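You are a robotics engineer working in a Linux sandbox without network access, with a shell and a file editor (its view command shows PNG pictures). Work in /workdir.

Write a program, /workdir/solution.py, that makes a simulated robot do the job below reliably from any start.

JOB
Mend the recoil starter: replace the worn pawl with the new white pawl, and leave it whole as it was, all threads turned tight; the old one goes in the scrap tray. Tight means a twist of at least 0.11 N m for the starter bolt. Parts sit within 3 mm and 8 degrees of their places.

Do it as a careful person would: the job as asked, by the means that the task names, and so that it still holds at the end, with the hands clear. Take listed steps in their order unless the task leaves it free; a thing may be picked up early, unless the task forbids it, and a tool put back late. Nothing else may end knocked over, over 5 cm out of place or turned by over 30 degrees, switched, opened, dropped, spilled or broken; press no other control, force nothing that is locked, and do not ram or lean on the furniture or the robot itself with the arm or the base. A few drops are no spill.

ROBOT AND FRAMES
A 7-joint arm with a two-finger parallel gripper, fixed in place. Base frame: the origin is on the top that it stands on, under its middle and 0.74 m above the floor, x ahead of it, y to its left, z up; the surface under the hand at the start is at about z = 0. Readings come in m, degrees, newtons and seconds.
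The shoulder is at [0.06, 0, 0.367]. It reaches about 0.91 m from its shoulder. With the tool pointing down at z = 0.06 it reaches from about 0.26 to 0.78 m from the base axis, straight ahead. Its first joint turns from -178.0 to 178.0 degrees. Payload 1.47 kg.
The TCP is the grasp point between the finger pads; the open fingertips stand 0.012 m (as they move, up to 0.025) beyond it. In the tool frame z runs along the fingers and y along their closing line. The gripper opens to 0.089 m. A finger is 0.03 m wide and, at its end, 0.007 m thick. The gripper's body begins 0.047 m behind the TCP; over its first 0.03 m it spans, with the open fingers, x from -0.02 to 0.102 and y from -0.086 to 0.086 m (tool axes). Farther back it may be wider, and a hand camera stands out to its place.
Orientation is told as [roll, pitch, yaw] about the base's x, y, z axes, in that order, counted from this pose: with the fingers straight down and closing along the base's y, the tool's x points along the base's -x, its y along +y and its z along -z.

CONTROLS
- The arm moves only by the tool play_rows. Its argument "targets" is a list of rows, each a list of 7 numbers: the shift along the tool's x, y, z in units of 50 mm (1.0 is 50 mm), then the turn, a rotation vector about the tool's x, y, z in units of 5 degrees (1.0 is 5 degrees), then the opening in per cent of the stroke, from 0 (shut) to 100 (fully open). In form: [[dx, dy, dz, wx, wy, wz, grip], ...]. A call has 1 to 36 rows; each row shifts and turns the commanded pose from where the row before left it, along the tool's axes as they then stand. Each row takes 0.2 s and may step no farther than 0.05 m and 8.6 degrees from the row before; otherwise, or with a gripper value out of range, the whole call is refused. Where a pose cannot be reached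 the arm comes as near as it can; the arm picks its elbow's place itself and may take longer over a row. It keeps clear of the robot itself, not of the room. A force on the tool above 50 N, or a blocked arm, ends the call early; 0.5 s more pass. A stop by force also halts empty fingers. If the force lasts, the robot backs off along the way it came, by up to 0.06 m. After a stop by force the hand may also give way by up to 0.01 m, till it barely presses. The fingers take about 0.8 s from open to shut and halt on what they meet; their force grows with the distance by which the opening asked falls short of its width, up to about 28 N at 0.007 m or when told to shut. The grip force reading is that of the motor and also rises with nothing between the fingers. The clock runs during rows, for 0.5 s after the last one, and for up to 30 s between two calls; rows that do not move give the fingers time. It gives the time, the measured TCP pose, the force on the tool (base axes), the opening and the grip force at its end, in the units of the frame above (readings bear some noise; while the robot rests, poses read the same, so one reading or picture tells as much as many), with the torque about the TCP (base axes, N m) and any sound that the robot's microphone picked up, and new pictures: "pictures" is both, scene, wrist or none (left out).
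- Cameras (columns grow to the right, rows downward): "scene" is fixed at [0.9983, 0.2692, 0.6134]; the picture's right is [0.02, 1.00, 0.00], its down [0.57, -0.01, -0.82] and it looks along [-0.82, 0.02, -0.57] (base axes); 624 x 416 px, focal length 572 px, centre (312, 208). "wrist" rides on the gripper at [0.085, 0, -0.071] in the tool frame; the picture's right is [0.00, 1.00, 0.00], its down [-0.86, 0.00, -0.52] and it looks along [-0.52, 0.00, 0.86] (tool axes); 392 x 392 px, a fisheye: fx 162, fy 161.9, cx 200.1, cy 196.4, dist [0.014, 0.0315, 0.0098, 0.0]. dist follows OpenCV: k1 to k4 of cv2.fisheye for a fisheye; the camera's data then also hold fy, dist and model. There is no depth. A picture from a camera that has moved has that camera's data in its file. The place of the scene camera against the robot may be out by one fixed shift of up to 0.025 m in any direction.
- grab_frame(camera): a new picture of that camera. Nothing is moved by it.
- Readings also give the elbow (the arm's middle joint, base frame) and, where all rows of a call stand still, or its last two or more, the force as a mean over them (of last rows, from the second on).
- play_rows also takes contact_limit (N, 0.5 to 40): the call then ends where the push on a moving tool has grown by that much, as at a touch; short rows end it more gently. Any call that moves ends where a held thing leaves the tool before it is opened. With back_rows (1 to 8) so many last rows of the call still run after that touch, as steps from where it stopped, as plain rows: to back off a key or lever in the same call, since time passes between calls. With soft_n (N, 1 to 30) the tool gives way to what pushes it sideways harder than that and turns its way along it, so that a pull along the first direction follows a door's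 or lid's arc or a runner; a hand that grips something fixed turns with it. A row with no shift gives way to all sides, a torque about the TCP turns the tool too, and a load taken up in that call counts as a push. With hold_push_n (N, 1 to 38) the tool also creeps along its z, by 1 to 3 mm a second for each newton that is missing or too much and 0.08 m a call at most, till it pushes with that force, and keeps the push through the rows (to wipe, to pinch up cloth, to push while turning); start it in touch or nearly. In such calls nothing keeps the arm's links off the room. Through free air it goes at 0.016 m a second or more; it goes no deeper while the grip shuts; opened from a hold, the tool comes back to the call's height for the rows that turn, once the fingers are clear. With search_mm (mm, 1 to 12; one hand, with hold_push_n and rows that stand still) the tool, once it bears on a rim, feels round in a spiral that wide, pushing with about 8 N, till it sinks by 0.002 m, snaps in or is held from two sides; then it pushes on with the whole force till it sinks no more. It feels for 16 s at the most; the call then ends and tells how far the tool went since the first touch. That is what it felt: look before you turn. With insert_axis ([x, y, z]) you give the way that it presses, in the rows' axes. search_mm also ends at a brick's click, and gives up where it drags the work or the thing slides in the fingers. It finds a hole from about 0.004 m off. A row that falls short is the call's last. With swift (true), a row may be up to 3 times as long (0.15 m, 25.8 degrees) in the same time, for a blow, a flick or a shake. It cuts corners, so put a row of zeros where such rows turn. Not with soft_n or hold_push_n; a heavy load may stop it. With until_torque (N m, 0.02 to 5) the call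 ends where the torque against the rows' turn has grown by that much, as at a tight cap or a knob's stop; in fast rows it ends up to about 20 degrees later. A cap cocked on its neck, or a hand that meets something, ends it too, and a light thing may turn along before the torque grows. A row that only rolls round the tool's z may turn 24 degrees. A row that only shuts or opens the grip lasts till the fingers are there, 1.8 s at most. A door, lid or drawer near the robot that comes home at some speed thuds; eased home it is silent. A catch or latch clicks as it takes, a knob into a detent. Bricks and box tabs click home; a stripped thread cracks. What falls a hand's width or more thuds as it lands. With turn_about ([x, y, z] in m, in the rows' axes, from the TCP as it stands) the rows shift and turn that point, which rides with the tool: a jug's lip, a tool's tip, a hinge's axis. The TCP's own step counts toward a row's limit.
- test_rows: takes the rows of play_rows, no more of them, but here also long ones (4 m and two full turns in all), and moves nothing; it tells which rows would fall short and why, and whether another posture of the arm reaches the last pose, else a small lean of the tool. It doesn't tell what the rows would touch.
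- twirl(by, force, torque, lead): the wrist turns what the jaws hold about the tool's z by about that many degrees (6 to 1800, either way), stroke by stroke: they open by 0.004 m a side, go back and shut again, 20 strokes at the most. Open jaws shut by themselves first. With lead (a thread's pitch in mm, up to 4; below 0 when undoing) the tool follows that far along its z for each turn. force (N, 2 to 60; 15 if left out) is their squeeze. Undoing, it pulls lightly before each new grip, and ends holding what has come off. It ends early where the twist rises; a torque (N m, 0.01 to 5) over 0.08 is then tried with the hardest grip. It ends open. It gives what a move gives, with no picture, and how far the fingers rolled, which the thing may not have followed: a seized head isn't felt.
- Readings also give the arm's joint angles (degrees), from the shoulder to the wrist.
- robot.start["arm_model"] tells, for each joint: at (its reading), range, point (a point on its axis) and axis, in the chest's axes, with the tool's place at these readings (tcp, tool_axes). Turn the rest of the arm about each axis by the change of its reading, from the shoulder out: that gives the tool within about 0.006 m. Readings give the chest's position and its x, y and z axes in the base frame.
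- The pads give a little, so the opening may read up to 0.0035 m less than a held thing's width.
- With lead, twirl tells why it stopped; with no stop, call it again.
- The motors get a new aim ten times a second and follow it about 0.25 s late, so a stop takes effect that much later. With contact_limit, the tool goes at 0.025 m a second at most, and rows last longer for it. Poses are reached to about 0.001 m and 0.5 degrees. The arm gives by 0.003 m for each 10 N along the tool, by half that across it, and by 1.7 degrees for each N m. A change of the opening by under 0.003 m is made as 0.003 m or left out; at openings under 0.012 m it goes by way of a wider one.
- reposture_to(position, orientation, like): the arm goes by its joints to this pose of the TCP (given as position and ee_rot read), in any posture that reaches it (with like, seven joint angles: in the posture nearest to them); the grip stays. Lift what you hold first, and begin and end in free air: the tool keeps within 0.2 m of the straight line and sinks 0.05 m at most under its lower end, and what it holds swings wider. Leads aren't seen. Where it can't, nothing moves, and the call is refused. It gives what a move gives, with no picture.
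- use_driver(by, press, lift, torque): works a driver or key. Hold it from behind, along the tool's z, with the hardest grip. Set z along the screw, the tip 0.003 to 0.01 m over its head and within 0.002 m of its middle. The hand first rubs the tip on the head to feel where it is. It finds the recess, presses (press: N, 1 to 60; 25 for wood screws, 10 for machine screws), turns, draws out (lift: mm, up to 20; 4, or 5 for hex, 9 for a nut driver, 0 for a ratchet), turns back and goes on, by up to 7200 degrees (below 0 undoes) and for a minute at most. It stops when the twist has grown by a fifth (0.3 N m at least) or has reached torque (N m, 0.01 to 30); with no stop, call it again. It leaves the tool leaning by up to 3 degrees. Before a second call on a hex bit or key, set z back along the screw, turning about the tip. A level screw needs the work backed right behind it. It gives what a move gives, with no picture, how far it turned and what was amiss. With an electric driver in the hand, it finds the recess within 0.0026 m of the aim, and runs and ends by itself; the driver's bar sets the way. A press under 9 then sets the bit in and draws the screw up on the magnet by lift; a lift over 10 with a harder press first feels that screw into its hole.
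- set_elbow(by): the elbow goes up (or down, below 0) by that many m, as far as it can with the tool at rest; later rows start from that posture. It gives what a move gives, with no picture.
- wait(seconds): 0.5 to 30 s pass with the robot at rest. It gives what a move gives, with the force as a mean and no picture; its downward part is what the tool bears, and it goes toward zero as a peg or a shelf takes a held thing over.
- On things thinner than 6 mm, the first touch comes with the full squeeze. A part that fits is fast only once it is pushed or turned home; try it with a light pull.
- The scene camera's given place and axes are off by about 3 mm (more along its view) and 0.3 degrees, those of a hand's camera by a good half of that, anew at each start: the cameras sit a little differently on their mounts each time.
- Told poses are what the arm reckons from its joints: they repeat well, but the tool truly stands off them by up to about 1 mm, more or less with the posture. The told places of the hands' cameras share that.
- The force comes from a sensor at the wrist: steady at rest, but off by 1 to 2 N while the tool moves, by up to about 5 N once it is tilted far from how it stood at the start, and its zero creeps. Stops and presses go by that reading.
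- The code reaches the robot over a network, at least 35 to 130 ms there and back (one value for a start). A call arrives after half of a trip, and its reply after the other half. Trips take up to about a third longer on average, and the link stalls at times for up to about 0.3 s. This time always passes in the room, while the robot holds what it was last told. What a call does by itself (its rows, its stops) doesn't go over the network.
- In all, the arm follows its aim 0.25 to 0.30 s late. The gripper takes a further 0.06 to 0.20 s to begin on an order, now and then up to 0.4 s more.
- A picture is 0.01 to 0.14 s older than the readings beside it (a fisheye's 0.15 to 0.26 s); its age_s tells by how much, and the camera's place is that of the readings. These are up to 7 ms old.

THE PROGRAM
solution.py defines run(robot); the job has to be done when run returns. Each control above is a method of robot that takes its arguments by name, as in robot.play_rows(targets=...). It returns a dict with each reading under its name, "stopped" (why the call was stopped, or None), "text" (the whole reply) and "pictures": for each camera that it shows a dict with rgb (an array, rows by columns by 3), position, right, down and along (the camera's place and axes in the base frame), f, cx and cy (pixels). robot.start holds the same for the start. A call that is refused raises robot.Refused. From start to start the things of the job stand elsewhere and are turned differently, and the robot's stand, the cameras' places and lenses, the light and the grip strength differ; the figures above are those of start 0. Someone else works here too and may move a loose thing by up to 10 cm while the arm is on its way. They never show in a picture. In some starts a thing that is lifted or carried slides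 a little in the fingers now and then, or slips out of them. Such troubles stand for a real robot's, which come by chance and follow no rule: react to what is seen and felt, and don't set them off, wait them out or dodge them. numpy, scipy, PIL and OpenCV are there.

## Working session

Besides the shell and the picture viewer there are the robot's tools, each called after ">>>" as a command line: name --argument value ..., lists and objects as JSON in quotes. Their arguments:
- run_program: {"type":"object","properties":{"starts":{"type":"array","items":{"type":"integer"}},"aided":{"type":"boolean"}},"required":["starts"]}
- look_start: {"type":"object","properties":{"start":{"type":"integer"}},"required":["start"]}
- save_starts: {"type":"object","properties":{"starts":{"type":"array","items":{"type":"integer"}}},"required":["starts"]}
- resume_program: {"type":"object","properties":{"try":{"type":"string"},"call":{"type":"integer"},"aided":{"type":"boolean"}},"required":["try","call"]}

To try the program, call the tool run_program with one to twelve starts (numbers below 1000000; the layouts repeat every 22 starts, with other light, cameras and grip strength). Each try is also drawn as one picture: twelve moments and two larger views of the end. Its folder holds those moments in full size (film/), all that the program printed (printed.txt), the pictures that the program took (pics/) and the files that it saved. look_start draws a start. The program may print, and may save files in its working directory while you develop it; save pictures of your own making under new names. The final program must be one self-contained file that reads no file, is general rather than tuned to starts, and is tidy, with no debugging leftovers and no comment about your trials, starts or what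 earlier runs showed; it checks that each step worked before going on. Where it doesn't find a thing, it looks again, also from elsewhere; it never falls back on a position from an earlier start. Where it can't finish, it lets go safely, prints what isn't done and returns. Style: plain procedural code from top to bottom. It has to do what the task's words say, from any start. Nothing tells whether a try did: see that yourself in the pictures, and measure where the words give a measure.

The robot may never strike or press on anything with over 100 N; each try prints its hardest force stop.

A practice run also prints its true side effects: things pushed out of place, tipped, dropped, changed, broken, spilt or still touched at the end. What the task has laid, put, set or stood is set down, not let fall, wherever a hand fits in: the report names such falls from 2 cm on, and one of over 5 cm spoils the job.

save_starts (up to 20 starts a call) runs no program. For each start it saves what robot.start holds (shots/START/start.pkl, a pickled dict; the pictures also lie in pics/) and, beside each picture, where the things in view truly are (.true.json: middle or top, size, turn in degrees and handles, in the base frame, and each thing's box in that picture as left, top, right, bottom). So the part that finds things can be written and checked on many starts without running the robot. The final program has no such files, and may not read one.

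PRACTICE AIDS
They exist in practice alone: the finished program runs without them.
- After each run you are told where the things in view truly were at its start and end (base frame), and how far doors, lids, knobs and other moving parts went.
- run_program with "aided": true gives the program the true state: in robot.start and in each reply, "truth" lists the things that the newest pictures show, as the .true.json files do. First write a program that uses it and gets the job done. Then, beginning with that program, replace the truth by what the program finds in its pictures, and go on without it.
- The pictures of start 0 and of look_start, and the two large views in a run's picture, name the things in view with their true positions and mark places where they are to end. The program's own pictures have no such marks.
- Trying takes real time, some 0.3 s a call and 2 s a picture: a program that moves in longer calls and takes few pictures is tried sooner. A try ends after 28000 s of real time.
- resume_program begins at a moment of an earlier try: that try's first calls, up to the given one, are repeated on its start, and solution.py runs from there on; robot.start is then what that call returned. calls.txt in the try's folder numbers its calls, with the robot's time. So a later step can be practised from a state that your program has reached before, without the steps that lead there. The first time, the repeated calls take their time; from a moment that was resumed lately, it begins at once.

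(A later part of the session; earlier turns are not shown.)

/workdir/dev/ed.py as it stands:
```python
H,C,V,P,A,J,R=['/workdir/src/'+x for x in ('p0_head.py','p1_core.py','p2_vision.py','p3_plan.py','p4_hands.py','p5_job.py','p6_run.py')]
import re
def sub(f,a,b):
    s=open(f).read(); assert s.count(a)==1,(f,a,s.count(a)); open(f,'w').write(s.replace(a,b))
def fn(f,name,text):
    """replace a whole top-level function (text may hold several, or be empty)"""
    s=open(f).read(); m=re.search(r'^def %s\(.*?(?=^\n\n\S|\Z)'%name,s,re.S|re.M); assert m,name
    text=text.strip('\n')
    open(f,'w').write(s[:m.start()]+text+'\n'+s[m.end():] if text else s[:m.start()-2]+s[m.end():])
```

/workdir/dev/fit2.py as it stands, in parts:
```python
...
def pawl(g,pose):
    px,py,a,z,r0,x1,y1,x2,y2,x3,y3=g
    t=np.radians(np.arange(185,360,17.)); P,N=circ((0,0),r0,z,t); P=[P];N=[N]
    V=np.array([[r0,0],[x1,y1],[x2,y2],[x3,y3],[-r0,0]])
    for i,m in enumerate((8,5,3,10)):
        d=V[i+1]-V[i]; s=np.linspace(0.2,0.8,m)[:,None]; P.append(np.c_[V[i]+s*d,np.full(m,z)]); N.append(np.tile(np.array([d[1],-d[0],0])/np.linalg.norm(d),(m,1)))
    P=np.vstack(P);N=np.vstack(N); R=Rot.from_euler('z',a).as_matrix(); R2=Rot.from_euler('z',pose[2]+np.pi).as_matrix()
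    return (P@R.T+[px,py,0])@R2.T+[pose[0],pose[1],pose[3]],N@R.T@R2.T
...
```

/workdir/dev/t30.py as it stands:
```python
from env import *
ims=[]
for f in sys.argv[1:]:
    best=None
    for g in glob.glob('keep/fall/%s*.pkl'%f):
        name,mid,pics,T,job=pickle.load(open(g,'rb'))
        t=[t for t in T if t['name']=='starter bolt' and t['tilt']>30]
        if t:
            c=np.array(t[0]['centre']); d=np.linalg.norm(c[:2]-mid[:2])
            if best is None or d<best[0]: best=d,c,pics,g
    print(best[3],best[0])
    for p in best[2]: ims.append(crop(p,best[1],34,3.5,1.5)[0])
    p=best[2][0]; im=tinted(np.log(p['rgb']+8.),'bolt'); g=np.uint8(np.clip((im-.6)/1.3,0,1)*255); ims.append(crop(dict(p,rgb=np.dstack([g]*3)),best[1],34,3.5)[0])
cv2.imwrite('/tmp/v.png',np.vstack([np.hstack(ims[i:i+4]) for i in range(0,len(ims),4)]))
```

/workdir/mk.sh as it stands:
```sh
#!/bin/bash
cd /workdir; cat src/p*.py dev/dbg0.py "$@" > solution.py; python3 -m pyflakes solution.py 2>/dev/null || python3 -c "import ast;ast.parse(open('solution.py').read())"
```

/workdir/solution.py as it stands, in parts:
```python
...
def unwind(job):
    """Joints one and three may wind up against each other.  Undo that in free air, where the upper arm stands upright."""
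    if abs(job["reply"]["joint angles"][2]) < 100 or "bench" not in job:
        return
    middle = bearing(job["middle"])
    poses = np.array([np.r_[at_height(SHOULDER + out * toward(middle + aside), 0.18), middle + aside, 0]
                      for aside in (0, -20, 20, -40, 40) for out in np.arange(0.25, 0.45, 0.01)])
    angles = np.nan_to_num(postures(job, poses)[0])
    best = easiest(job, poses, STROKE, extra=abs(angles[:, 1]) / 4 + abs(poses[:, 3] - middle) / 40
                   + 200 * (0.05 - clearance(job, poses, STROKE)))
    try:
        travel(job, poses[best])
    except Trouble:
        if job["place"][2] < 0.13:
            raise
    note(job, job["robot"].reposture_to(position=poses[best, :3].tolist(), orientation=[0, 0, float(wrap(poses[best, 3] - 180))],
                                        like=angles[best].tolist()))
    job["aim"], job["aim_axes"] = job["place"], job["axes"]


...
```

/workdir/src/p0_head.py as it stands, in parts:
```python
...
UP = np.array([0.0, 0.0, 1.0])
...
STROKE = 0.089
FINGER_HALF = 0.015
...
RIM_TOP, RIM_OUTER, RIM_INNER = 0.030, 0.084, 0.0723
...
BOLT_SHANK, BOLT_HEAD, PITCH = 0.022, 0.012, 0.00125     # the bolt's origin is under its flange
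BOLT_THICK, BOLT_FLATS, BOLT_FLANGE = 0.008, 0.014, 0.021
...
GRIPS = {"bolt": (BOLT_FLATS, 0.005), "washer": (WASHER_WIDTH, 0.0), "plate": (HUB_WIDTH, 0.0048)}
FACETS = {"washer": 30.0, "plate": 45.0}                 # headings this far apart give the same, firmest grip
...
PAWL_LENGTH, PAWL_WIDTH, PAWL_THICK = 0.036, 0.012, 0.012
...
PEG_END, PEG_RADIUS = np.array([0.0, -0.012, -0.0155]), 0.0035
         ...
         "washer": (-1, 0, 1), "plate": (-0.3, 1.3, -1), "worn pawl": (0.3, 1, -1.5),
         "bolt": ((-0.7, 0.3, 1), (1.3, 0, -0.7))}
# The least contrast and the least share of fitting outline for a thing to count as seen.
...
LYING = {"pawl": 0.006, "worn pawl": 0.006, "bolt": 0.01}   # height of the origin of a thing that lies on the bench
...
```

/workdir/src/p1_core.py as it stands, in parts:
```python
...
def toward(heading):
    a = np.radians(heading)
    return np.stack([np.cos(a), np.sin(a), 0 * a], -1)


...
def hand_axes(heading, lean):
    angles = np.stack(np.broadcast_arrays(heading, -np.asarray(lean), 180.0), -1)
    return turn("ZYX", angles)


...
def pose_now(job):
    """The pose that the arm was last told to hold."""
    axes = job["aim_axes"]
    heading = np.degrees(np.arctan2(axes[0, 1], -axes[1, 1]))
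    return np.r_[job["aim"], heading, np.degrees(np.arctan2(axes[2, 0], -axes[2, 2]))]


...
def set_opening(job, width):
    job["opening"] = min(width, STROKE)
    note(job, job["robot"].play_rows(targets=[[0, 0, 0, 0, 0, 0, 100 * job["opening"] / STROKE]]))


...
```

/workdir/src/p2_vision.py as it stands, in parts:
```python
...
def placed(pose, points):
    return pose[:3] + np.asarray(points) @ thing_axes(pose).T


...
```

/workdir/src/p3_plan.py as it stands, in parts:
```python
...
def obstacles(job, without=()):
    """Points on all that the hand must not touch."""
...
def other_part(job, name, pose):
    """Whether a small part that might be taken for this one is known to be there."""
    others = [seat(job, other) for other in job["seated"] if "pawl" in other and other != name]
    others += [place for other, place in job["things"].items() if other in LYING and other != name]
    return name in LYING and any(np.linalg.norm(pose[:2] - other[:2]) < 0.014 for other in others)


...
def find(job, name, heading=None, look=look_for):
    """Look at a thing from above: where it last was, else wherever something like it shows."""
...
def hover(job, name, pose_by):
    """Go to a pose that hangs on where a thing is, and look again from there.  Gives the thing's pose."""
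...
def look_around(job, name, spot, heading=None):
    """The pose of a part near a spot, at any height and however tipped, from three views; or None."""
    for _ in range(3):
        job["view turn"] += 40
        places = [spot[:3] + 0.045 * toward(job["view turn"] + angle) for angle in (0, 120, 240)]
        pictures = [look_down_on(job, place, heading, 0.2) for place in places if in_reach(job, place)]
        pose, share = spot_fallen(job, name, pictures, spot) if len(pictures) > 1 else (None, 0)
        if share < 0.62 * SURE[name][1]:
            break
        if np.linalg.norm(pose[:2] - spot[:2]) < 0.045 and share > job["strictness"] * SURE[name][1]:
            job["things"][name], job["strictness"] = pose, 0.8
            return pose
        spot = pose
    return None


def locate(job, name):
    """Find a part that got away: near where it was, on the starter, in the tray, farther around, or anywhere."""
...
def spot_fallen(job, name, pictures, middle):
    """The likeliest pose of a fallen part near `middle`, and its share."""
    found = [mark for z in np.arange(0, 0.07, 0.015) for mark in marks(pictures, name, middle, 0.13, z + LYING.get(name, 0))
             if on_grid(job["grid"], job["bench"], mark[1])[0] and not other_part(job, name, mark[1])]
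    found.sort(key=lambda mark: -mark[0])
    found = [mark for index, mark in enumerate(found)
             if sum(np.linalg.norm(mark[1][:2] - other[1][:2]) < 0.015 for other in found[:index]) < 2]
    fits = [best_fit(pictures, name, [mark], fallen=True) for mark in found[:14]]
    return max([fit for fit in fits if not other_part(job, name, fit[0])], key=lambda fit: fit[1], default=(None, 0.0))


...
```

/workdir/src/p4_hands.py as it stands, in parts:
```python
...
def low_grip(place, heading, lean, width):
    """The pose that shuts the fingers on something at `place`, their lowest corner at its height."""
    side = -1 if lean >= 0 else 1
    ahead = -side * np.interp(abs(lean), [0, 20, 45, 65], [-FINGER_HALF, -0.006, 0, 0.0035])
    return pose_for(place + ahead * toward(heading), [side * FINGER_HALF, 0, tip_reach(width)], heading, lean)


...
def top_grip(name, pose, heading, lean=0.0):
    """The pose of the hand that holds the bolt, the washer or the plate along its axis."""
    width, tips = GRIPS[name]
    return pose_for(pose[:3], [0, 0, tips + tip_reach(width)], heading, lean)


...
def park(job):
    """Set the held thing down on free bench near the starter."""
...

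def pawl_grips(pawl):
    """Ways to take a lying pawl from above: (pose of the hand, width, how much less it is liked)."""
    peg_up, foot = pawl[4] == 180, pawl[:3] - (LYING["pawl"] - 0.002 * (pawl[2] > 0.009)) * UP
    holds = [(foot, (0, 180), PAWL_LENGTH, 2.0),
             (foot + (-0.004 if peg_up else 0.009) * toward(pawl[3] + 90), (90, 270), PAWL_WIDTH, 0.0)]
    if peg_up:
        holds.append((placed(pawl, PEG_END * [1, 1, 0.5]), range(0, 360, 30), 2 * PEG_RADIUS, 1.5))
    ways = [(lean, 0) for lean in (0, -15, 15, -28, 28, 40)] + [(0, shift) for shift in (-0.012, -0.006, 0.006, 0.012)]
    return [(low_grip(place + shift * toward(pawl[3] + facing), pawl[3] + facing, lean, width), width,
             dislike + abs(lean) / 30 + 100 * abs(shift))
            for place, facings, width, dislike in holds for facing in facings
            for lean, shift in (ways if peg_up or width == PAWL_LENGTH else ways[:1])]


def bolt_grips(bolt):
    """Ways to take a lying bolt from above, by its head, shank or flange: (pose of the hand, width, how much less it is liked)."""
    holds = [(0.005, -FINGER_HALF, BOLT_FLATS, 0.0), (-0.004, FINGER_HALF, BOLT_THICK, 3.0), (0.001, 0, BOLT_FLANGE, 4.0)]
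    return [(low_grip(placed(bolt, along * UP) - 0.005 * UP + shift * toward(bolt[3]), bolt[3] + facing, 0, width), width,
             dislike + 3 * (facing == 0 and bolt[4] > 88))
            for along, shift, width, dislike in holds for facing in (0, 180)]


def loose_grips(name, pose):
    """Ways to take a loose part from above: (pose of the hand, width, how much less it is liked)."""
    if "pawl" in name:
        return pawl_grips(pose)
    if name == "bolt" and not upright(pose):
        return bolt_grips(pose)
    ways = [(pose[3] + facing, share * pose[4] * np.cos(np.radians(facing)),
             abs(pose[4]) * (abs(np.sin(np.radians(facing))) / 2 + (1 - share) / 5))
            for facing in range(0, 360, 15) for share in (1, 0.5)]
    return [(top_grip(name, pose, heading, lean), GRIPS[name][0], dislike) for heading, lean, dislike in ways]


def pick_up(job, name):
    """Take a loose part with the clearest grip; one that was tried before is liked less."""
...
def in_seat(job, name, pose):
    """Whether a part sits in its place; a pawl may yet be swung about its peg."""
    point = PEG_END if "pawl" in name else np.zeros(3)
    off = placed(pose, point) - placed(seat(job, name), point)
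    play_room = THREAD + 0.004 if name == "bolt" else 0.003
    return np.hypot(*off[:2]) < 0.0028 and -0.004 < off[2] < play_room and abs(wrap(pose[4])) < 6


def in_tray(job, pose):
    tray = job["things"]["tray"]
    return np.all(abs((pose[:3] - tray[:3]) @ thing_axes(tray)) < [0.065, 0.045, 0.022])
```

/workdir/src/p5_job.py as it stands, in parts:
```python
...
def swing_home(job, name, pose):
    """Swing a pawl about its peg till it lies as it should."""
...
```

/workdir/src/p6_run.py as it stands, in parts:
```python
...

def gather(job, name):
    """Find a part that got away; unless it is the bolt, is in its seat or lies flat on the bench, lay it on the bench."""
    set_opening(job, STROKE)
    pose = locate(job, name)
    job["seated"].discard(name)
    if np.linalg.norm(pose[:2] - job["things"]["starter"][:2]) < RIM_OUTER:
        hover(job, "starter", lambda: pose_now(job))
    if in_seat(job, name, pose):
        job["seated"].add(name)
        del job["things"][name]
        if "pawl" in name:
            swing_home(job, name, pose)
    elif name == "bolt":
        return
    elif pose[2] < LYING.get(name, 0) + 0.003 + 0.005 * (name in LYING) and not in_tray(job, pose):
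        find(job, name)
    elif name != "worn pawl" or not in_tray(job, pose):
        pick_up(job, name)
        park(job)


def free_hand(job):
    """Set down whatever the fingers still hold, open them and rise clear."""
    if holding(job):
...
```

>>> run_program --starts '[1,9,11,13,16,6]' --aided true

```text
start 1: the program ran to its end; ended at 3224 s after 1050 calls; force stops 0; side effects: none; picture: runs/032_start1/film.png
truly, at the start (base frame, m): recoil starter middle [0.483, 0.21, 0.031], turned 112.0 degrees; white pawl middle [0.283, 0.196, 0.011], turned 94.0 degrees; guide plate middle [0.486, 0.203, 0.051], turned 112.0 degrees; brake washer middle [0.486, 0.203, 0.059], turned 112.0 degrees; starter bolt middle [0.486, 0.203, 0.057], turned 112.0 degrees; scrap top [0.211, 0.287, 0.004], turned -28.0 degrees; scrap tray middle [0.211, 0.287, 0.015], turned -28.0 degrees; pawl block middle [0.079, 0.278, 0.008], turned 177.0 degrees
truly, at the end (base frame, m): recoil starter middle [0.483, 0.211, 0.031], turned 112.0 degrees; white pawl middle [0.368, 0.328, 0.006], turned 31.0 degrees; guide plate middle [0.486, 0.203, 0.051], turned 112.0 degrees; brake washer middle [0.486, 0.203, 0.06], turned 112.0 degrees; starter bolt middle [0.213, 0.243, 0.012], turned -149.0 degrees; scrap top [0.211, 0.287, 0.004], turned -28.0 degrees; length of timber middle [0.765, -0.053, 0.019], turned -96.0 degrees; starter leaflet middle [0.47, -0.064, 0.133], turned 173.0 degrees; masking tape middle [0.994, -0.193, 0.013], turned 177.0 degrees; pleated filter middle [1.077, 0.093, 0.014], turned 174.0 degrees
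DROP 0 0.060 of 0.416
Trying again: dropped
fingers do not come down beside the bolt
bolt is not to be seen
arm was stopped on its way: stopped in row 9: the force on the tool ch
bolt is not to be seen
bolt is not to be seen
arm was stopped on its way: stopped in row 9: the force on the tool ch
bolt is not to be seen
bolt is not to be seen
arm was stopped on its way: stopped in row 8: the force on the tool ch
END False off 142 tilt 71 call 1050

start 9: the program ran to its end; ended at 724 s after 293 calls; force stops 0; side effects: st housing is still touched; picture: runs/032_start9/film.png
truly, at the start (base frame, m): recoil starter middle [0.028, -0.239, 0.031], turned -97.0 degrees; white pawl middle [0.099, -0.68, 0.011], turned 111.0 degrees; guide plate middle [0.029, -0.231, 0.051], turned -97.0 degrees; brake washer middle [0.029, -0.231, 0.059], turned -97.0 degrees; starter bolt middle [0.029, -0.231, 0.057], turned -97.0 degrees; worn pawl middle [0.037, -0.262, 0.032], turned -97.0 degrees; scrap top [0.1, -0.51, 0.004], turned 1.0 degrees; starter leaflet middle [0.333, -0.37, 0.133], turned -97.0 degrees; scrap tray middle [0.1, -0.51, 0.015], turned 1.0 degrees; pawl block middle [0.016, -0.615, 0.008], turned -91.0 degrees
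truly, at the end (base frame, m): recoil starter middle [0.028, -0.24, 0.031], turned -96.0 degrees; white pawl middle [-0.007, -0.457, 0.006], turned 94.0 degrees; guide plate middle [0.029, -0.231, 0.051], turned -96.0 degrees; brake washer middle [0.029, -0.231, 0.06], turned -96.0 degrees; starter bolt middle [-0.02, -0.307, 0.017], turned -143.0 degrees; worn pawl middle [0.038, -0.262, 0.032], turned -96.0 degrees; scrap top [0.1, -0.51, 0.004], turned 1.0 degrees; scrap tray middle [0.1, -0.51, 0.015], turned 1.0 degrees; pawl block middle [0.016, -0.616, 0.008], turned -91.0 degrees; starter leaflet middle [0.333, -0.37, 0.133], turned -97.0 degrees
DROP 0 0.045 of 0.384
Trying again: dropped
END True off 1 tilt 0 call 170
DROP 1 0.310 of 0.385
Trying again: dropped
fingers do not come down beside the bolt
fingers do not come down beside the bolt
arm was stopped on its way: stopped in row 4: the arm was blocked (arm
fingers do not come down beside the bolt
fingers do not come down beside the bolt
fingers do not come down beside the bolt
fingers do not come down beside the bolt
fingers do not come down beside the bolt
fingers do not come down beside the bolt
END False off 310 tilt 180 call 293

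start 11: the program ran to its end; ended at 531 s after 260 calls; force stops 0; side effects: none; picture: runs/032_start11/film.png
truly, at the start (base frame, m): recoil starter middle [0.367, 0.055, 0.031], turned -20.0 degrees; white pawl middle [0.739, 0.06, 0.011], turned -110.0 degrees; guide plate middle [0.359, 0.058, 0.051], turned -20.0 degrees; brake washer middle [0.359, 0.058, 0.059], turned -20.0 degrees; starter bolt middle [0.359, 0.058, 0.057], turned -20.0 degrees; worn pawl middle [0.391, 0.06, 0.032], turned -20.0 degrees; scrap top [0.691, 0.17, 0.004], turned -1.0 degrees; pawl block middle [0.659, 0.03, 0.008], turned -1.0 degrees; scrap tray middle [0.691, 0.17, 0.015], turned -1.0 degrees; starter leaflet middle [0.471, 0.413, 0.133], turned 0.0 degrees
truly, at the end (base frame, m): recoil starter middle [0.367, 0.055, 0.031], turned -19.0 degrees; white pawl middle [0.418, 0.234, 0.006], turned -104.0 degrees; guide plate middle [0.36, 0.058, 0.051], turned -19.0 degrees; starter bolt middle [0.66, 0.017, 0.022], turned 128.0 degrees; worn pawl middle [0.392, 0.06, 0.032], turned -20.0 degrees; scrap top [0.691, 0.17, 0.004], turned -1.0 degrees; pawl block middle [0.66, 0.029, 0.008], turned -2.0 degrees; scrap tray middle [0.691, 0.17, 0.015], turned -1.0 degrees; starter leaflet middle [0.471, 0.413, 0.133], turned 0.0 degrees
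DROP 0 0.025 of 0.302
Trying again: dropped
END True off 1 tilt 0 call 180
DROP 1 0.208 of 0.301
Trying again: dropped
END True off 2 tilt 0 call 227
DROP 2 0.010 of 0.303
Trying again: dropped
END True off 1 tilt 0 call 260

start 13: the program ran to its end; ended at 1510 s after 508 calls; force stops 0; side effects: st housing is still touched; picture: runs/032_start13/film.png
truly, at the start (base frame, m): recoil starter middle [0.329, -0.409, 0.031], turned 43.0 degrees; white pawl middle [0.2, 0.092, 0.011], turned 18.0 degrees; guide plate middle [0.323, -0.414, 0.051], turned 43.0 degrees; brake washer middle [0.323, -0.414, 0.059], turned 43.0 degrees; starter bolt middle [0.323, -0.414, 0.057], turned 43.0 degrees; worn pawl middle [0.336, -0.386, 0.032], turned 43.0 degrees; scrap top [0.231, -0.138, 0.004], turned 163.0 degrees; starter leaflet middle [0.022, -0.407, 0.133], turned 92.0 degrees; scrap tray middle [0.231, -0.138, 0.015], turned 163.0 degrees; pawl block middle [0.256, 0.066, 0.008], turned 124.0 degrees
truly, at the end (base frame, m): recoil starter middle [0.329, -0.409, 0.031], turned 42.0 degrees; white pawl middle [0.345, -0.244, 0.006], turned -71.0 degrees; guide plate middle [0.323, -0.414, 0.051], turned 42.0 degrees; brake washer middle [0.323, -0.415, 0.06], turned 42.0 degrees; starter bolt middle [0.318, -0.321, 0.012], turned 41.0 degrees; worn pawl middle [0.336, -0.386, 0.032], turned 42.0 degrees; scrap top [0.231, -0.138, 0.004], turned 163.0 degrees; scrap tray middle [0.231, -0.138, 0.015], turned 163.0 degrees; starter leaflet middle [0.022, -0.407, 0.133], turned 92.0 degrees; pawl block middle [0.256, 0.066, 0.008], turned 124.0 degrees
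DROP 0 0.030 of 0.491
Trying again: dropped
END True off 1 tilt 0 call 180
DROP 1 0.382 of 0.491
Trying again: dropped
fingers do not come down beside the bolt
fingers do not come down beside the bolt
fingers do not come down beside the bolt
fingers do not come down beside the bolt
fingers do not come down beside the bolt
fingers do not come down beside the bolt
arm was stopped on its way: stopped in row 5: the arm was blocked; the
fingers do not come down beside the bolt
fingers do not come down beside the bolt
END False off 397 tilt 105 call 508

start 16: the program ran to its end; ended at 838 s after 334 calls; force stops 0; side effects: none; picture: runs/032_start16/film.png
truly, at the start (base frame, m): recoil starter middle [0.253, -0.161, 0.031], turned -80.0 degrees; white pawl middle [0.41, -0.34, 0.011], turned 152.0 degrees; guide plate middle [0.252, -0.153, 0.051], turned -80.0 degrees; brake washer middle [0.252, -0.153, 0.059], turned -80.0 degrees; starter bolt middle [0.252, -0.153, 0.057], turned -80.0 degrees; scrap top [0.592, -0.328, 0.004], turned -45.0 degrees; pawl block middle [0.472, -0.407, 0.008], turned -45.0 degrees; scrap tray middle [0.592, -0.328, 0.015], turned -45.0 degrees; starter leaflet middle [0.545, 0.039, 0.133], turned -53.0 degrees
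truly, at the end (base frame, m): recoil starter middle [0.253, -0.16, 0.031], turned -79.0 degrees; white pawl middle [0.417, -0.16, 0.006], turned -176.0 degrees; guide plate middle [0.252, -0.152, 0.051], turned -79.0 degrees; brake washer middle [0.252, -0.152, 0.06], turned -79.0 degrees; starter bolt middle [0.464, -0.418, 0.022], turned 83.0 degrees; worn pawl middle [0.269, -0.179, 0.032], turned -79.0 degrees; scrap top [0.592, -0.328, 0.004], turned -45.0 degrees; pawl block middle [0.472, -0.409, 0.008], turned -44.0 degrees; scrap tray middle [0.592, -0.328, 0.015], turned -45.0 degrees; stabilizer bottle middle [0.782, -0.684, 0.04], turned -45.0 degrees
DROP 0 0.045 of 0.338
Trying again: dropped
END True off 1 tilt 0 call 176
DROP 1 0.261 of 0.340
Trying again: dropped
END True off 0 tilt 0 call 211
DROP 2 0.190 of 0.340
Trying again: dropped
bolt is not in the fingers
END True off 0 tilt 0 call 334

start 6: the program ran to its end; ended at 700 s after 301 calls; force stops 0; side effects: none; picture: runs/032_start6/film.png
truly, at the start (base frame, m): recoil starter middle [0.295, 0.364, 0.031], turned -8.0 degrees; white pawl middle [0.602, 0.495, 0.011], turned 87.0 degrees; guide plate middle [0.287, 0.365, 0.051], turned -8.0 degrees; brake washer middle [0.287, 0.365, 0.059], turned -8.0 degrees; starter bolt middle [0.287, 0.365, 0.057], turned -8.0 degrees; scrap top [0.445, 0.586, 0.004], turned 37.0 degrees; starter leaflet middle [0.007, 0.49, 0.133], turned 32.0 degrees
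truly, at the end (base frame, m): recoil starter middle [0.295, 0.364, 0.031], turned -8.0 degrees; white pawl middle [0.495, 0.372, 0.006], turned -156.0 degrees; guide plate middle [0.287, 0.365, 0.051], turned -8.0 degrees; brake washer middle [0.287, 0.365, 0.06], turned -8.0 degrees; starter bolt middle [0.512, 0.445, 0.022], turned -136.0 degrees; scrap top [0.445, 0.586, 0.004], turned 37.0 degrees; pawl block middle [0.505, 0.455, 0.008], turned 36.0 degrees; scrap tray middle [0.445, 0.586, 0.015], turned 37.0 degrees; stabilizer bottle middle [0.826, 0.719, 0.04], turned 37.0 degrees
DROP 0 0.057 of 0.239
Trying again: dropped
END True off 1 tilt 0 call 164
DROP 1 0.178 of 0.239
Trying again: dropped
END True off 1 tilt 0 call 264
DROP 2 0.116 of 0.240
Trying again: dropped
END True off 1 tilt 0 call 301
```

```bash
cd /workdir; grep -h REPOST runs/032*/log.txt | sed 's/\. / /g; s/  */ /g' | cut -c1-110 | head -8; ./lq 032_start9 "was blocked" 3 0 1 250;  ./lq 032_start13 "was blocked" 3 0 1 250; for s in 1 9 13; do echo == $s; grep "PRINT\|T starter bolt\|= spot\|take bolt" runs/032_start$s/log.txt | sed -n '/do not come/,$p' | sed 's/  */ /g; s/T starter bolt/T/; s/= spot_fallen/S/' | uniq | cut -c1-110 | head -8; done
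for s in 1 9 13; do for f in $(ls runs/032_start$s/fall_*.pkl | sort -t_ -k3 -n | head -5); do n=${f##*_}; cp $f keep/fall/032_${s}_$n; done; done; python3 dev/t30.py 032_1_ 032_9_ 032_13_
```

```text
REPOSTURE [103 16 -88 143 26 39 -19.] [ 27 -0 -13 145 0 35 0.] 2.5 None
REPOSTURE [ -2 -14 -90 144 -23 38 17.] [-78 -0 -12 145 -0 35 0.] 2.5 None
#213 locate bolt
 #214 play 474.9 [-0.0839 -0.2725 0.1295] [-61.5 0. ] F [-0.1 -0.5 0.0] w 0.0887 q [-57 -10 -66 162 -22 24 -41] 
 #216 play 477.0 [-0.0439 -0.2576 0.1292] [-36.6 -0. ] F [-0.4 -0.4 -0.2] w 0.0887 q [-60 -17 -61 166 -35 26 -51] 
 #218 play 478.8 [-0.0945 -0.2317 0.1292] [-35.9 0. ] F [-0.5 -0.1 -0.5] w 0.0887 q [-70 -17 -63 166 -36 27 -62] stopped in row 4: the arm was blocked (arm near the robot's body); the
 H bolt [0.2662 0.0727 0.0631 -11.228 -0.1367] [([0.266 0.073 0.057] 48.0 0)]
 = hover [0.2562 0.0662 0. 124.3163 0. ]
#117 fit_in [0.266 0.073 0.0684 -41.5129 -0. ] 0.0110
 #118 play[4] 241.3 [0.2656 0.0733 0.0851] [-41.5 -0. ] F [0.2 0.1 -0.4] w 0.0141 q [-6 -5 34 178 26 7 44] stopped in row 5: the arm was blocked (arm near the robot's body); the
== 1
PRINT Trying again: the fingers do not come down beside the bolt
 T [0.213, 0.243, 0.012] -149.0 71 [-0.007, 0.031]
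 S ([ 0.3729 0.3199 0.0207 52.7794 81.9475], 0.2828)
 T [0.213, 0.243, 0.012] -149.0 71 [-0.007, 0.031]
 S ([ 0.1743 0.3402 0.0039 232.4207 91.3098], 0.1982)
 T [0.213, 0.243, 0.012] -149.0 71 [-0.007, 0.031]
 S ([ 0.6855 0.0028 0.0114 273.3879 157.2525], 0.5097)
 T [0.213, 0.243, 0.012] -149.0 71 [-0.007, 0.031]
== 9
PRINT Trying again: the fingers do not come down beside the bolt
 T [-0.02, -0.307, 0.017] -143.0 180 [0.0, 0.034]
 S ([-0.0204 -0.3082 0.0097 11.7239 0. ], 0.7178)
#210 take bolt [-0.0204 -0.3082 0.0097 11.7239 0. ] [ -0.0204 -0.3082 0.0399 296.7239 0. ] 0.0140
PRINT Trying again: the fingers do not come down beside the bolt
PRINT Trying again: the arm was stopped on its way: stopped in row 4: the arm was blocked (arm near the robot'
 T [-0.02, -0.307, 0.017] -143.0 180 [0.0, 0.034]
 S ([-0.0203 -0.3081 0.0105 3.1682 0. ], 0.7359)
== 13
PRINT Trying again: the fingers do not come down beside the bolt
 T [0.318, -0.321, 0.012] 41.0 105 [-0.007, 0.03]
 S ([ 0.3222 -0.3232 0.0098 138.7891 100.2266], 0.5132)
#238 take bolt [ 0.3222 -0.3232 0.0098 138.7891 100.2266] [ 0.3229 -0.3239 0.0299 318.7891 0. ] 0.0210
PRINT Trying again: the fingers do not come down beside the bolt
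 T [0.318, -0.321, 0.012] 41.0 105 [-0.007, 0.03]
 S ([ 0.3224 -0.3235 0.0094 141.0638 98.0298], 0.5197)
#250 take bolt [ 0.3224 -0.3235 0.0094 141.0638 98.0298] [ 0.3379 -0.336 0.0289 321.0638 0. ] 0.0140
keep/fall/032_1_159.pkl 0.04458725087805071
keep/fall/032_9_207.pkl 0.001221919581594143
keep/fall/032_13_146.pkl 0.004550640253013873
```

View /tmp/v.png

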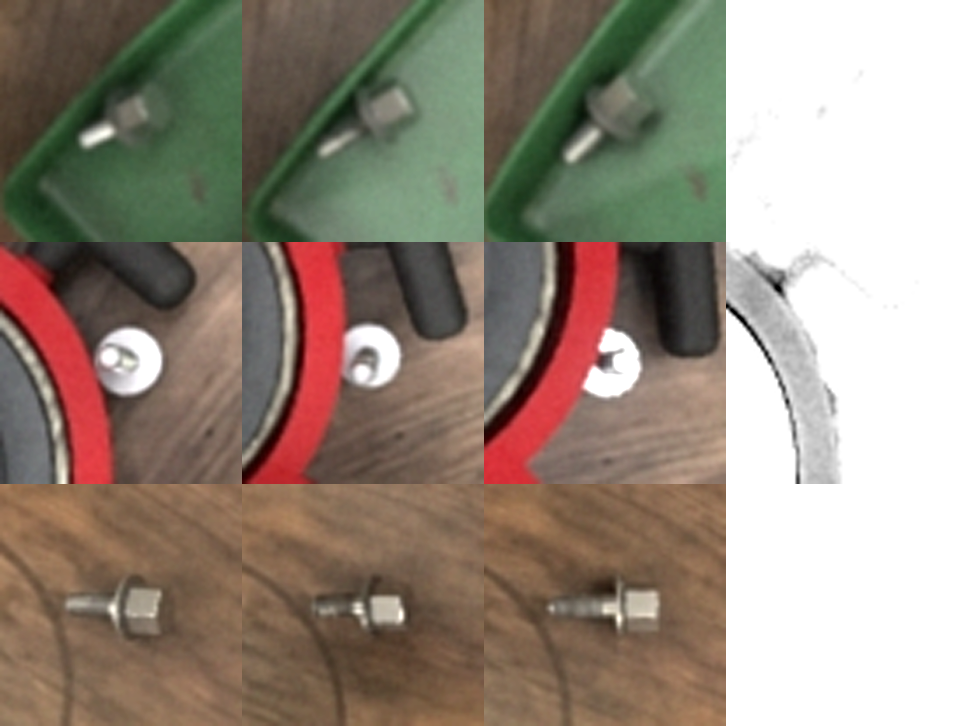

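```bash
cd /workdir && cat > /tmp/e.py <<'E'
exec(open('/workdir/dev/ed.py').read())
sub(H,'''(1.3, 0, -0.7))}''','''(1.3, 0, -0.7), (1.6, -1, 0))}''')
fn(A,'pawl_grips','''
def pinches(place, headings, width, dislike):
    """Grips at a place, also leaning or with the fingers' edges: (pose of the hand, width, how much less it is liked)."""
    ways = [(lean, 0) for lean in (0, -15, 15, -28, 28, 40)] + [(0, shift) for shift in (-0.012, -0.006, 0.006, 0.012)]
    return [(low_grip(place + shift * toward(heading), heading, lean, width), width, dislike + abs(lean) / 30 + 100 * abs(shift))
            for lean, shift in ways for heading in headings]


def pawl_grips(pawl):
    """Ways to take a lying pawl from above: by its ends, by its sides or by its peg."""
    peg_up, foot = pawl[4] == 180, pawl[:3] - (LYING["pawl"] - 0.002 * (pawl[2] > 0.009)) * UP
    ends = pinches(foot, pawl[3] + np.array([0, 180]), PAWL_LENGTH, 2.0)
    sides = pinches(foot + (-0.004 if peg_up else 0.009) * toward(pawl[3] + 90), pawl[3] + np.array([90, 270]), PAWL_WIDTH, 0.0)
    peg = pinches(placed(pawl, PEG_END * [1, 1, 0.5]), pawl[3] + np.arange(0, 360, 30), 2 * PEG_RADIUS, 1.5)
    return ends + (sides + peg if peg_up else sides[:2])
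''')
fn(A,'bolt_grips','''
def bolt_grips(bolt):
    """Ways to take a lying bolt from above: by its head, its shank, its flange or its ends."""
    holds = [(0.005, -FINGER_HALF, BOLT_FLATS, 0.0), (-0.004, FINGER_HALF, BOLT_THICK, 3.0), (0.001, 0, BOLT_FLANGE, 4.0)]
    across = [(low_grip(placed(bolt, along * UP) - 0.005 * UP + shift * toward(bolt[3]), bolt[3] + facing, 0, width), width,
               dislike + 3 * (facing == 0 and bolt[4] > 88))
              for along, shift, width, dislike in holds for facing in (0, 180)]
    middle = placed(bolt, (BOLT_HEAD - BOLT_SHANK) / 2 * UP) - 0.005 * UP
    return across + pinches(middle, bolt[3] + np.array([90, 270]), BOLT_HEAD + BOLT_SHANK + 0.001, 3.0)
''')
sub(A,'''    return [(top_grip(name, pose, heading, lean), GRIPS[name][0], dislike) for heading, lean, dislike in ways]
''','''    return [(top_grip(name, pose[:3] + shift * hand_axes(heading, lean)[:, 0], heading, lean), GRIPS[name][0],
             dislike + 400 * abs(shift))
            for heading, lean, dislike in ways for shift in (0, -0.006, 0.006, -0.012, 0.012)]
''')
sub(P,'''    return max([fit for fit in fits if not other_part(job, name, fit[0])], key''','''    fits = [(pose, share) for pose, share in fits if not other_part(job, name, pose) and (name != "bolt" or 0 <= pose[4] < 125)]
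    return max(fits, key''')
fn(R,'gather','''
def gather(job, name):
    """Find a part that got away, and bring it to where the next try can take it."""
    set_opening(job, STROKE)
    pose = locate(job, name)
    job["seated"].discard(name)
    if np.linalg.norm(pose[:2] - job["things"]["starter"][:2]) < 1.5 * RIM_OUTER:
        hover(job, "starter", lambda: pose_now(job))
    aloft = pose[2] > LYING.get(name, 0) + 0.003 + 0.005 * (name in LYING) or in_tray(job, pose)
    cramped = name in FACETS and np.linalg.norm(obstacles(job, (name,))[:, :2] - pose[:2], axis=1).min() < 0.02
    if in_seat(job, name, pose):
        job["seated"].add(name)
        del job["things"][name]
        if "pawl" in name:
            swing_home(job, name, pose)
    elif name == "bolt" or (name == "worn pawl" and in_tray(job, pose)):
        return
    elif aloft or cramped:
        pick_up(job, name)
        park(job)
    else:
        find(job, name)
''')
E
python3 /tmp/e.py; python3 dev/t24.py '032_1_' | cut -c1-100;  python3 dev/t24.py '030_1_' | cut -c1-100; grep -c "near the robot\|was blocked" runs/02[5-9]*/log.txt runs/03*/log.txt | grep -v ":0"
```

```text
032_1_141 bolt d 74 z 0.012 -149.0 71 | 0.68 [0.31, 0.56] err 5 0.0137 315 74
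032_1_147 bolt d 72 z 0.012 -149.0 71 | 0.55 [0.13, 0.41] err 3 0.0025 323 109
032_1_153 bolt d 527 z 0.0 | 0.26 [-0.04, 0.24] err 527 0.0744 20 0
032_1_165 bolt d 100 z 0.012 -149.0 71 | 0.42 [0.0, 0.27] err 5 0.0021 326 99
030_1_142 bolt d 44 z 0.012 -72.0 71 | 0.74 [0.38, 0.58] err 6 0.0138 207 70
030_1_148 bolt d 527 z 0.0 | 0.28 [-0.01, 0.12] err 624 0.0751 328 80
030_1_154 bolt d 296 z 0.012 -72.0 71 | 0.31 [-0.03, 0.27] err 336 0.0607 33 90
030_1_160 bolt d 32 z 0.012 -72.0 71 | 0.73 [0.42, 0.51] err 6 0.0130 208 73
030_1_166 bolt d 182 z 0.012 -72.0 71 | 0.29 [-0.02, 0.11] err 55 0.0670 186 59
030_1_209 bolt d 319 z 0.012 -72.0 71 | 0.34 [-0.36, 0.51] err 320 0.0152 185 83
runs/029_start25/log.txt:2
runs/031_start1/log.txt:2
runs/032_start13/log.txt:4
runs/032_start9/log.txt:2
```

```bash
cd /workdir && cat > /tmp/e.py <<'E'
exec(open('/workdir/dev/ed.py').read())
sub(P,'''    fits = [(pose, share) for pose, share in fits if not other_part(job, name, pose) and (name != "bolt" or 0 <= pose[4] < 125)]
''','''    fits = [(pose, share) for pose, share in fits if pose[2] > LYING.get(name, 0) - 0.004
            and not other_part(job, name, pose) and (name != "bolt" or 0 <= pose[4] < 125)]
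''')
E
python3 /tmp/e.py; ./lq 032_start13 "was blocked" 7 8 1 150 | grep "play"; ./lq 032_start13 "was blocked" 2 0 3 150;  grep -h -B4 -A3 "fit_in.*0.0110" runs/026_start13/log.txt | grep play | sed 's/err \[[^]]*\]//; s/ M [-0-9.]* w/ w/; s/,//g; s/  */ /g' | cut -c1-130
```

```text
 #114 play[5] 230.8 [0.3232 -0.4135 0.1209] [72.8 0. ] F [0.5 -0.2 -0.1] w 0.0141 q [-106 36 50 121 -42 42 -101] 
 #115 play 238.5 [0.2661 0.0729 0.105] [-41.5 -0. ] F [0.2 0.0 -0.1] w 0.0141 q [-2 -15 32 178 29 16 42] 
 #116 play[8] 239.8 [0.2661 0.0727 0.0935] [-41.5 -0. ] F [0.3 -0.1 -0.3] w 0.0141 q [-4 -9 33 178 28 11 43] 
 #118 play[4] 241.3 [0.2656 0.0733 0.0851] [-41.5 -0. ] F [0.2 0.1 -0.4] w 0.0141 q [-6 -5 34 178 26 7 44] stopped in row 5: the arm was blocked (arm 
 #119 play[3.0] 245.8 [0.2654 0.0724 0.0583] [-41.5 -0. ] F [0.3 -0.2 -0.3] w 0.0141 q [20 8 -14 174 -44 -3 91] stopped in row 20
 #121 play 248.7 [0.2654 0.0727 0.0826] [-41.5 -0. ] F [0.5 0.0 0.0] w 0.0259 q [6 -4 19 178 15 6 51] 
 #404 play 1168.2 [0.1776 -0.2415 0.1286] [44.7 -0. ] F [-0.1 -0.4 0.2] w 0.0888 q [-175 45 97 164 -68 49 -62] 
 #407 play 1171.3 [0.1846 -0.2368 0.1278] [48.6 -0.1] F [0.0 -0.9 0.3] w 0.0888 q [-174 41 98 164 -66 46 -65] stopped in row 5: the arm was blocked; t
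PRINT Trying again: the arm was stopped on its way: stopped in row 5: the arm was blocked; the commanded pose is now the measured one
 #114 play 239.4 [0.2663 0.0726 0.1046] [-41.5 0. ] F [0.4 0.1 -0.1] w 0.0141 q [68 -23 -69 175 -59 25 99] 
 #115 play[8] 240.6 [0.2663 0.0728 0.0929] [-41.5 0. ] F [0.5 0.0 -0.1] w 0.0141 q [74 -15 -74 175 -57 18 98] 
 #117 play[4] 242.9 [0.2673 0.0729 0.0717] [-41.5 0. ] F [0.8 0.3 0.4] w 0.0141 q [100 -25 -106 169 -83 24 117] 
 #118 play[3.0] 245.8 [0.267 0.0736 0.0569] [-41.5 0. ] F [0.3 0.4 0.0] w 0.0141 q [108 -30 -115 167 -91 27 123] stopped in row 12
```

```bash
cd /workdir && cat > /tmp/e.py <<'E'
exec(open('/workdir/dev/ed.py').read())
sub(R,'''abs(job["reply"]["joint angles"][2]) < 100 or''','''abs(job["reply"]["joint angles"][2]) < 80 or''')
E
python3 /tmp/e.py; ./mk.sh dev/e17.py && cd /tmp && python3 -c "exec(open('/workdir/solution.py').read())" && echo ok; rm /workdir/runs/03[12]*/fall_*
```

```text
ok
```

>>> run_program --starts '[1,9,13,19]' --aided true

```text
start 1: the program ran to its end; ended at 685 s after 287 calls; force stops 1, the hardest at 50 N; side effects: none; picture: runs/033_start1/film.png
truly, at the start (base frame, m): recoil starter middle [0.483, 0.21, 0.031], turned 112.0 degrees; white pawl middle [0.283, 0.196, 0.011], turned 94.0 degrees; guide plate middle [0.486, 0.203, 0.051], turned 112.0 degrees; brake washer middle [0.486, 0.203, 0.059], turned 112.0 degrees; starter bolt middle [0.486, 0.203, 0.057], turned 112.0 degrees; scrap top [0.211, 0.287, 0.004], turned -28.0 degrees; scrap tray middle [0.211, 0.287, 0.015], turned -28.0 degrees; pawl block middle [0.079, 0.278, 0.008], turned 177.0 degrees
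truly, at the end (base frame, m): recoil starter middle [0.483, 0.21, 0.031], turned 112.0 degrees; white pawl middle [0.368, 0.329, 0.006], turned 31.0 degrees; guide plate middle [0.486, 0.203, 0.051], turned 112.0 degrees; brake washer middle [0.486, 0.203, 0.06], turned 112.0 degrees; starter bolt middle [0.009, 0.331, 0.008], turned -50.0 degrees; worn pawl middle [0.464, 0.225, 0.032], turned 112.0 degrees; scrap top [0.211, 0.288, 0.004], turned -28.0 degrees; pawl block middle [0.079, 0.279, 0.008], turned 177.0 degrees; scrap tray middle [0.211, 0.288, 0.015], turned -28.0 degrees
DROP 0 0.060 of 0.416
Trying again: dropped
fingers do not come down beside the bolt
bolt is upside down
Trying again: a place is out of reach
Trying again: a place is out of reach
Trying again: a place is out of reach
Trying again: a place is out of reach
Trying again: a place is out of reach
Trying again: a place is out of reach
Trying again: a place is out of reach
END False off 81 tilt 72 call 287

start 9: the program ran to its end; ended at 929 s after 408 calls; force stops 0; side effects: none; picture: runs/033_start9/film.png
truly, at the start (base frame, m): recoil starter middle [0.028, -0.239, 0.031], turned -97.0 degrees; white pawl middle [0.099, -0.68, 0.011], turned 111.0 degrees; guide plate middle [0.029, -0.231, 0.051], turned -97.0 degrees; brake washer middle [0.029, -0.231, 0.059], turned -97.0 degrees; starter bolt middle [0.029, -0.231, 0.057], turned -97.0 degrees; worn pawl middle [0.037, -0.262, 0.032], turned -97.0 degrees; scrap top [0.1, -0.51, 0.004], turned 1.0 degrees; starter leaflet middle [0.333, -0.37, 0.133], turned -97.0 degrees; scrap tray middle [0.1, -0.51, 0.015], turned 1.0 degrees; pawl block middle [0.016, -0.615, 0.008], turned -91.0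 degrees
truly, at the end (base frame, m): recoil starter middle [0.027, -0.243, 0.031], turned -97.0 degrees; white pawl middle [-0.006, -0.457, 0.006], turned 95.0 degrees; guide plate middle [0.028, -0.235, 0.051], turned -97.0 degrees; brake washer middle [0.028, -0.236, 0.06], turned -97.0 degrees; starter bolt middle [0.003, -0.615, 0.022], turned 57.0 degrees; scrap top [0.1, -0.51, 0.004], turned 1.0 degrees; pawl block middle [0.015, -0.615, 0.008], turned -91.0 degrees; scrap tray middle [0.1, -0.51, 0.015], turned 1.0 degrees; starter leaflet middle [0.333, -0.37, 0.133], turned -97.0 degrees; stabilizer bottle middle [0.026, -1.03, 0.04], turned -91.0 degrees
DROP 0 0.045 of 0.384
Trying again: dropped
END True off 1 tilt 0 call 152
DROP 1 0.311 of 0.385
Trying again: dropped
END True off 1 tilt 0 call 232
DROP 2 0.296 of 0.384
Trying again: dropped
bolt does not come to lie right
END True off 1 tilt 0 call 408

start 13: the program ran to its end; ended at 742 s after 306 calls; force stops 0; side effects: none; picture: runs/033_start13/film.png
truly, at the start (base frame, m): recoil starter middle [0.329, -0.409, 0.031], turned 43.0 degrees; white pawl middle [0.2, 0.092, 0.011], turned 18.0 degrees; guide plate middle [0.323, -0.414, 0.051], turned 43.0 degrees; brake washer middle [0.323, -0.414, 0.059], turned 43.0 degrees; starter bolt middle [0.323, -0.414, 0.057], turned 43.0 degrees; worn pawl middle [0.336, -0.386, 0.032], turned 43.0 degrees; scrap top [0.231, -0.138, 0.004], turned 163.0 degrees; starter leaflet middle [0.022, -0.407, 0.133], turned 92.0 degrees; scrap tray middle [0.231, -0.138, 0.015], turned 163.0 degrees; pawl block middle [0.256, 0.066, 0.008], turned 124.0 degrees
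truly, at the end (base frame, m): recoil starter middle [0.329, -0.408, 0.031], turned 43.0 degrees; white pawl middle [0.346, -0.246, 0.006], turned -67.0 degrees; guide plate middle [0.323, -0.414, 0.051], turned 43.0 degrees; brake washer middle [0.323, -0.414, 0.06], turned 43.0 degrees; starter bolt middle [0.265, 0.074, 0.022], turned 65.0 degrees; worn pawl middle [0.337, -0.385, 0.032], turned 43.0 degrees; scrap top [0.231, -0.138, 0.004], turned 163.0 degrees; pawl block middle [0.256, 0.067, 0.008], turned 125.0 degrees; scrap tray middle [0.231, -0.138, 0.015], turned 163.0 degrees; stabilizer bottle middle [0.166, 0.403, 0.04], turned 104.0 degrees; air filter box middle [0.24, 0.499, 0.016], turned 108.0 degrees
pawl is not in the fingers
DROP 0 0.030 of 0.489
Trying again: dropped
END True off 1 tilt 0 call 177
DROP 1 0.381 of 0.489
Trying again: dropped
END True off 1 tilt 1 call 274
DROP 2 0.092 of 0.489
Trying again: dropped
END True off 1 tilt 0 call 306

start 19: the program ran to its end; ended at 623 s after 282 calls; force stops 0; side effects: none; picture: runs/033_start19/film.png
truly, at the start (base frame, m): recoil starter middle [0.251, -0.116, 0.031], turned -51.0 degrees; white pawl middle [0.218, -0.094, 0.032], turned 129.0 degrees; white pawl middle [0.106, -0.294, 0.011], turned -124.0 degrees; guide plate middle [0.246, -0.109, 0.051], turned -51.0 degrees; brake washer middle [0.246, -0.109, 0.059], turned -51.0 degrees; starter bolt middle [0.246, -0.109, 0.057], turned -51.0 degrees; scrap top [0.419, -0.28, 0.004], turned -56.0 degrees; pawl block middle [0.286, -0.333, 0.008], turned -56.0 degrees; scrap tray middle [0.419, -0.28, 0.015], turned -56.0 degrees
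truly, at the end (base frame, m): recoil starter middle [0.251, -0.115, 0.031], turned -51.0 degrees; white pawl middle [0.218, -0.094, 0.032], turned 129.0 degrees; white pawl middle [0.295, -0.419, 0.006], turned 147.0 degrees; guide plate middle [0.246, -0.109, 0.051], turned -51.0 degrees; brake washer middle [0.246, -0.109, 0.06], turned -50.0 degrees; starter bolt middle [0.277, -0.34, 0.022], turned 68.0 degrees; scrap top [0.419, -0.28, 0.004], turned -56.0 degrees; pawl block middle [0.287, -0.333, 0.008], turned -56.0 degrees; scrap tray middle [0.419, -0.28, 0.015], turned -56.0 degrees; starter leaflet middle [0.421, 0.041, 0.133], turned -56.0 degrees; stabilizer bottle middle [0.535, -0.666, 0.04], turned -56.0 degrees
DROP 0 0.021 of 0.232
Trying again: dropped
END True off 0 tilt 0 call 155
DROP 1 0.190 of 0.233
Trying again: dropped
END True off 1 tilt 0 call 194
DROP 2 0.018 of 0.233
Trying again: dropped
END True off 0 tilt 0 call 282
```

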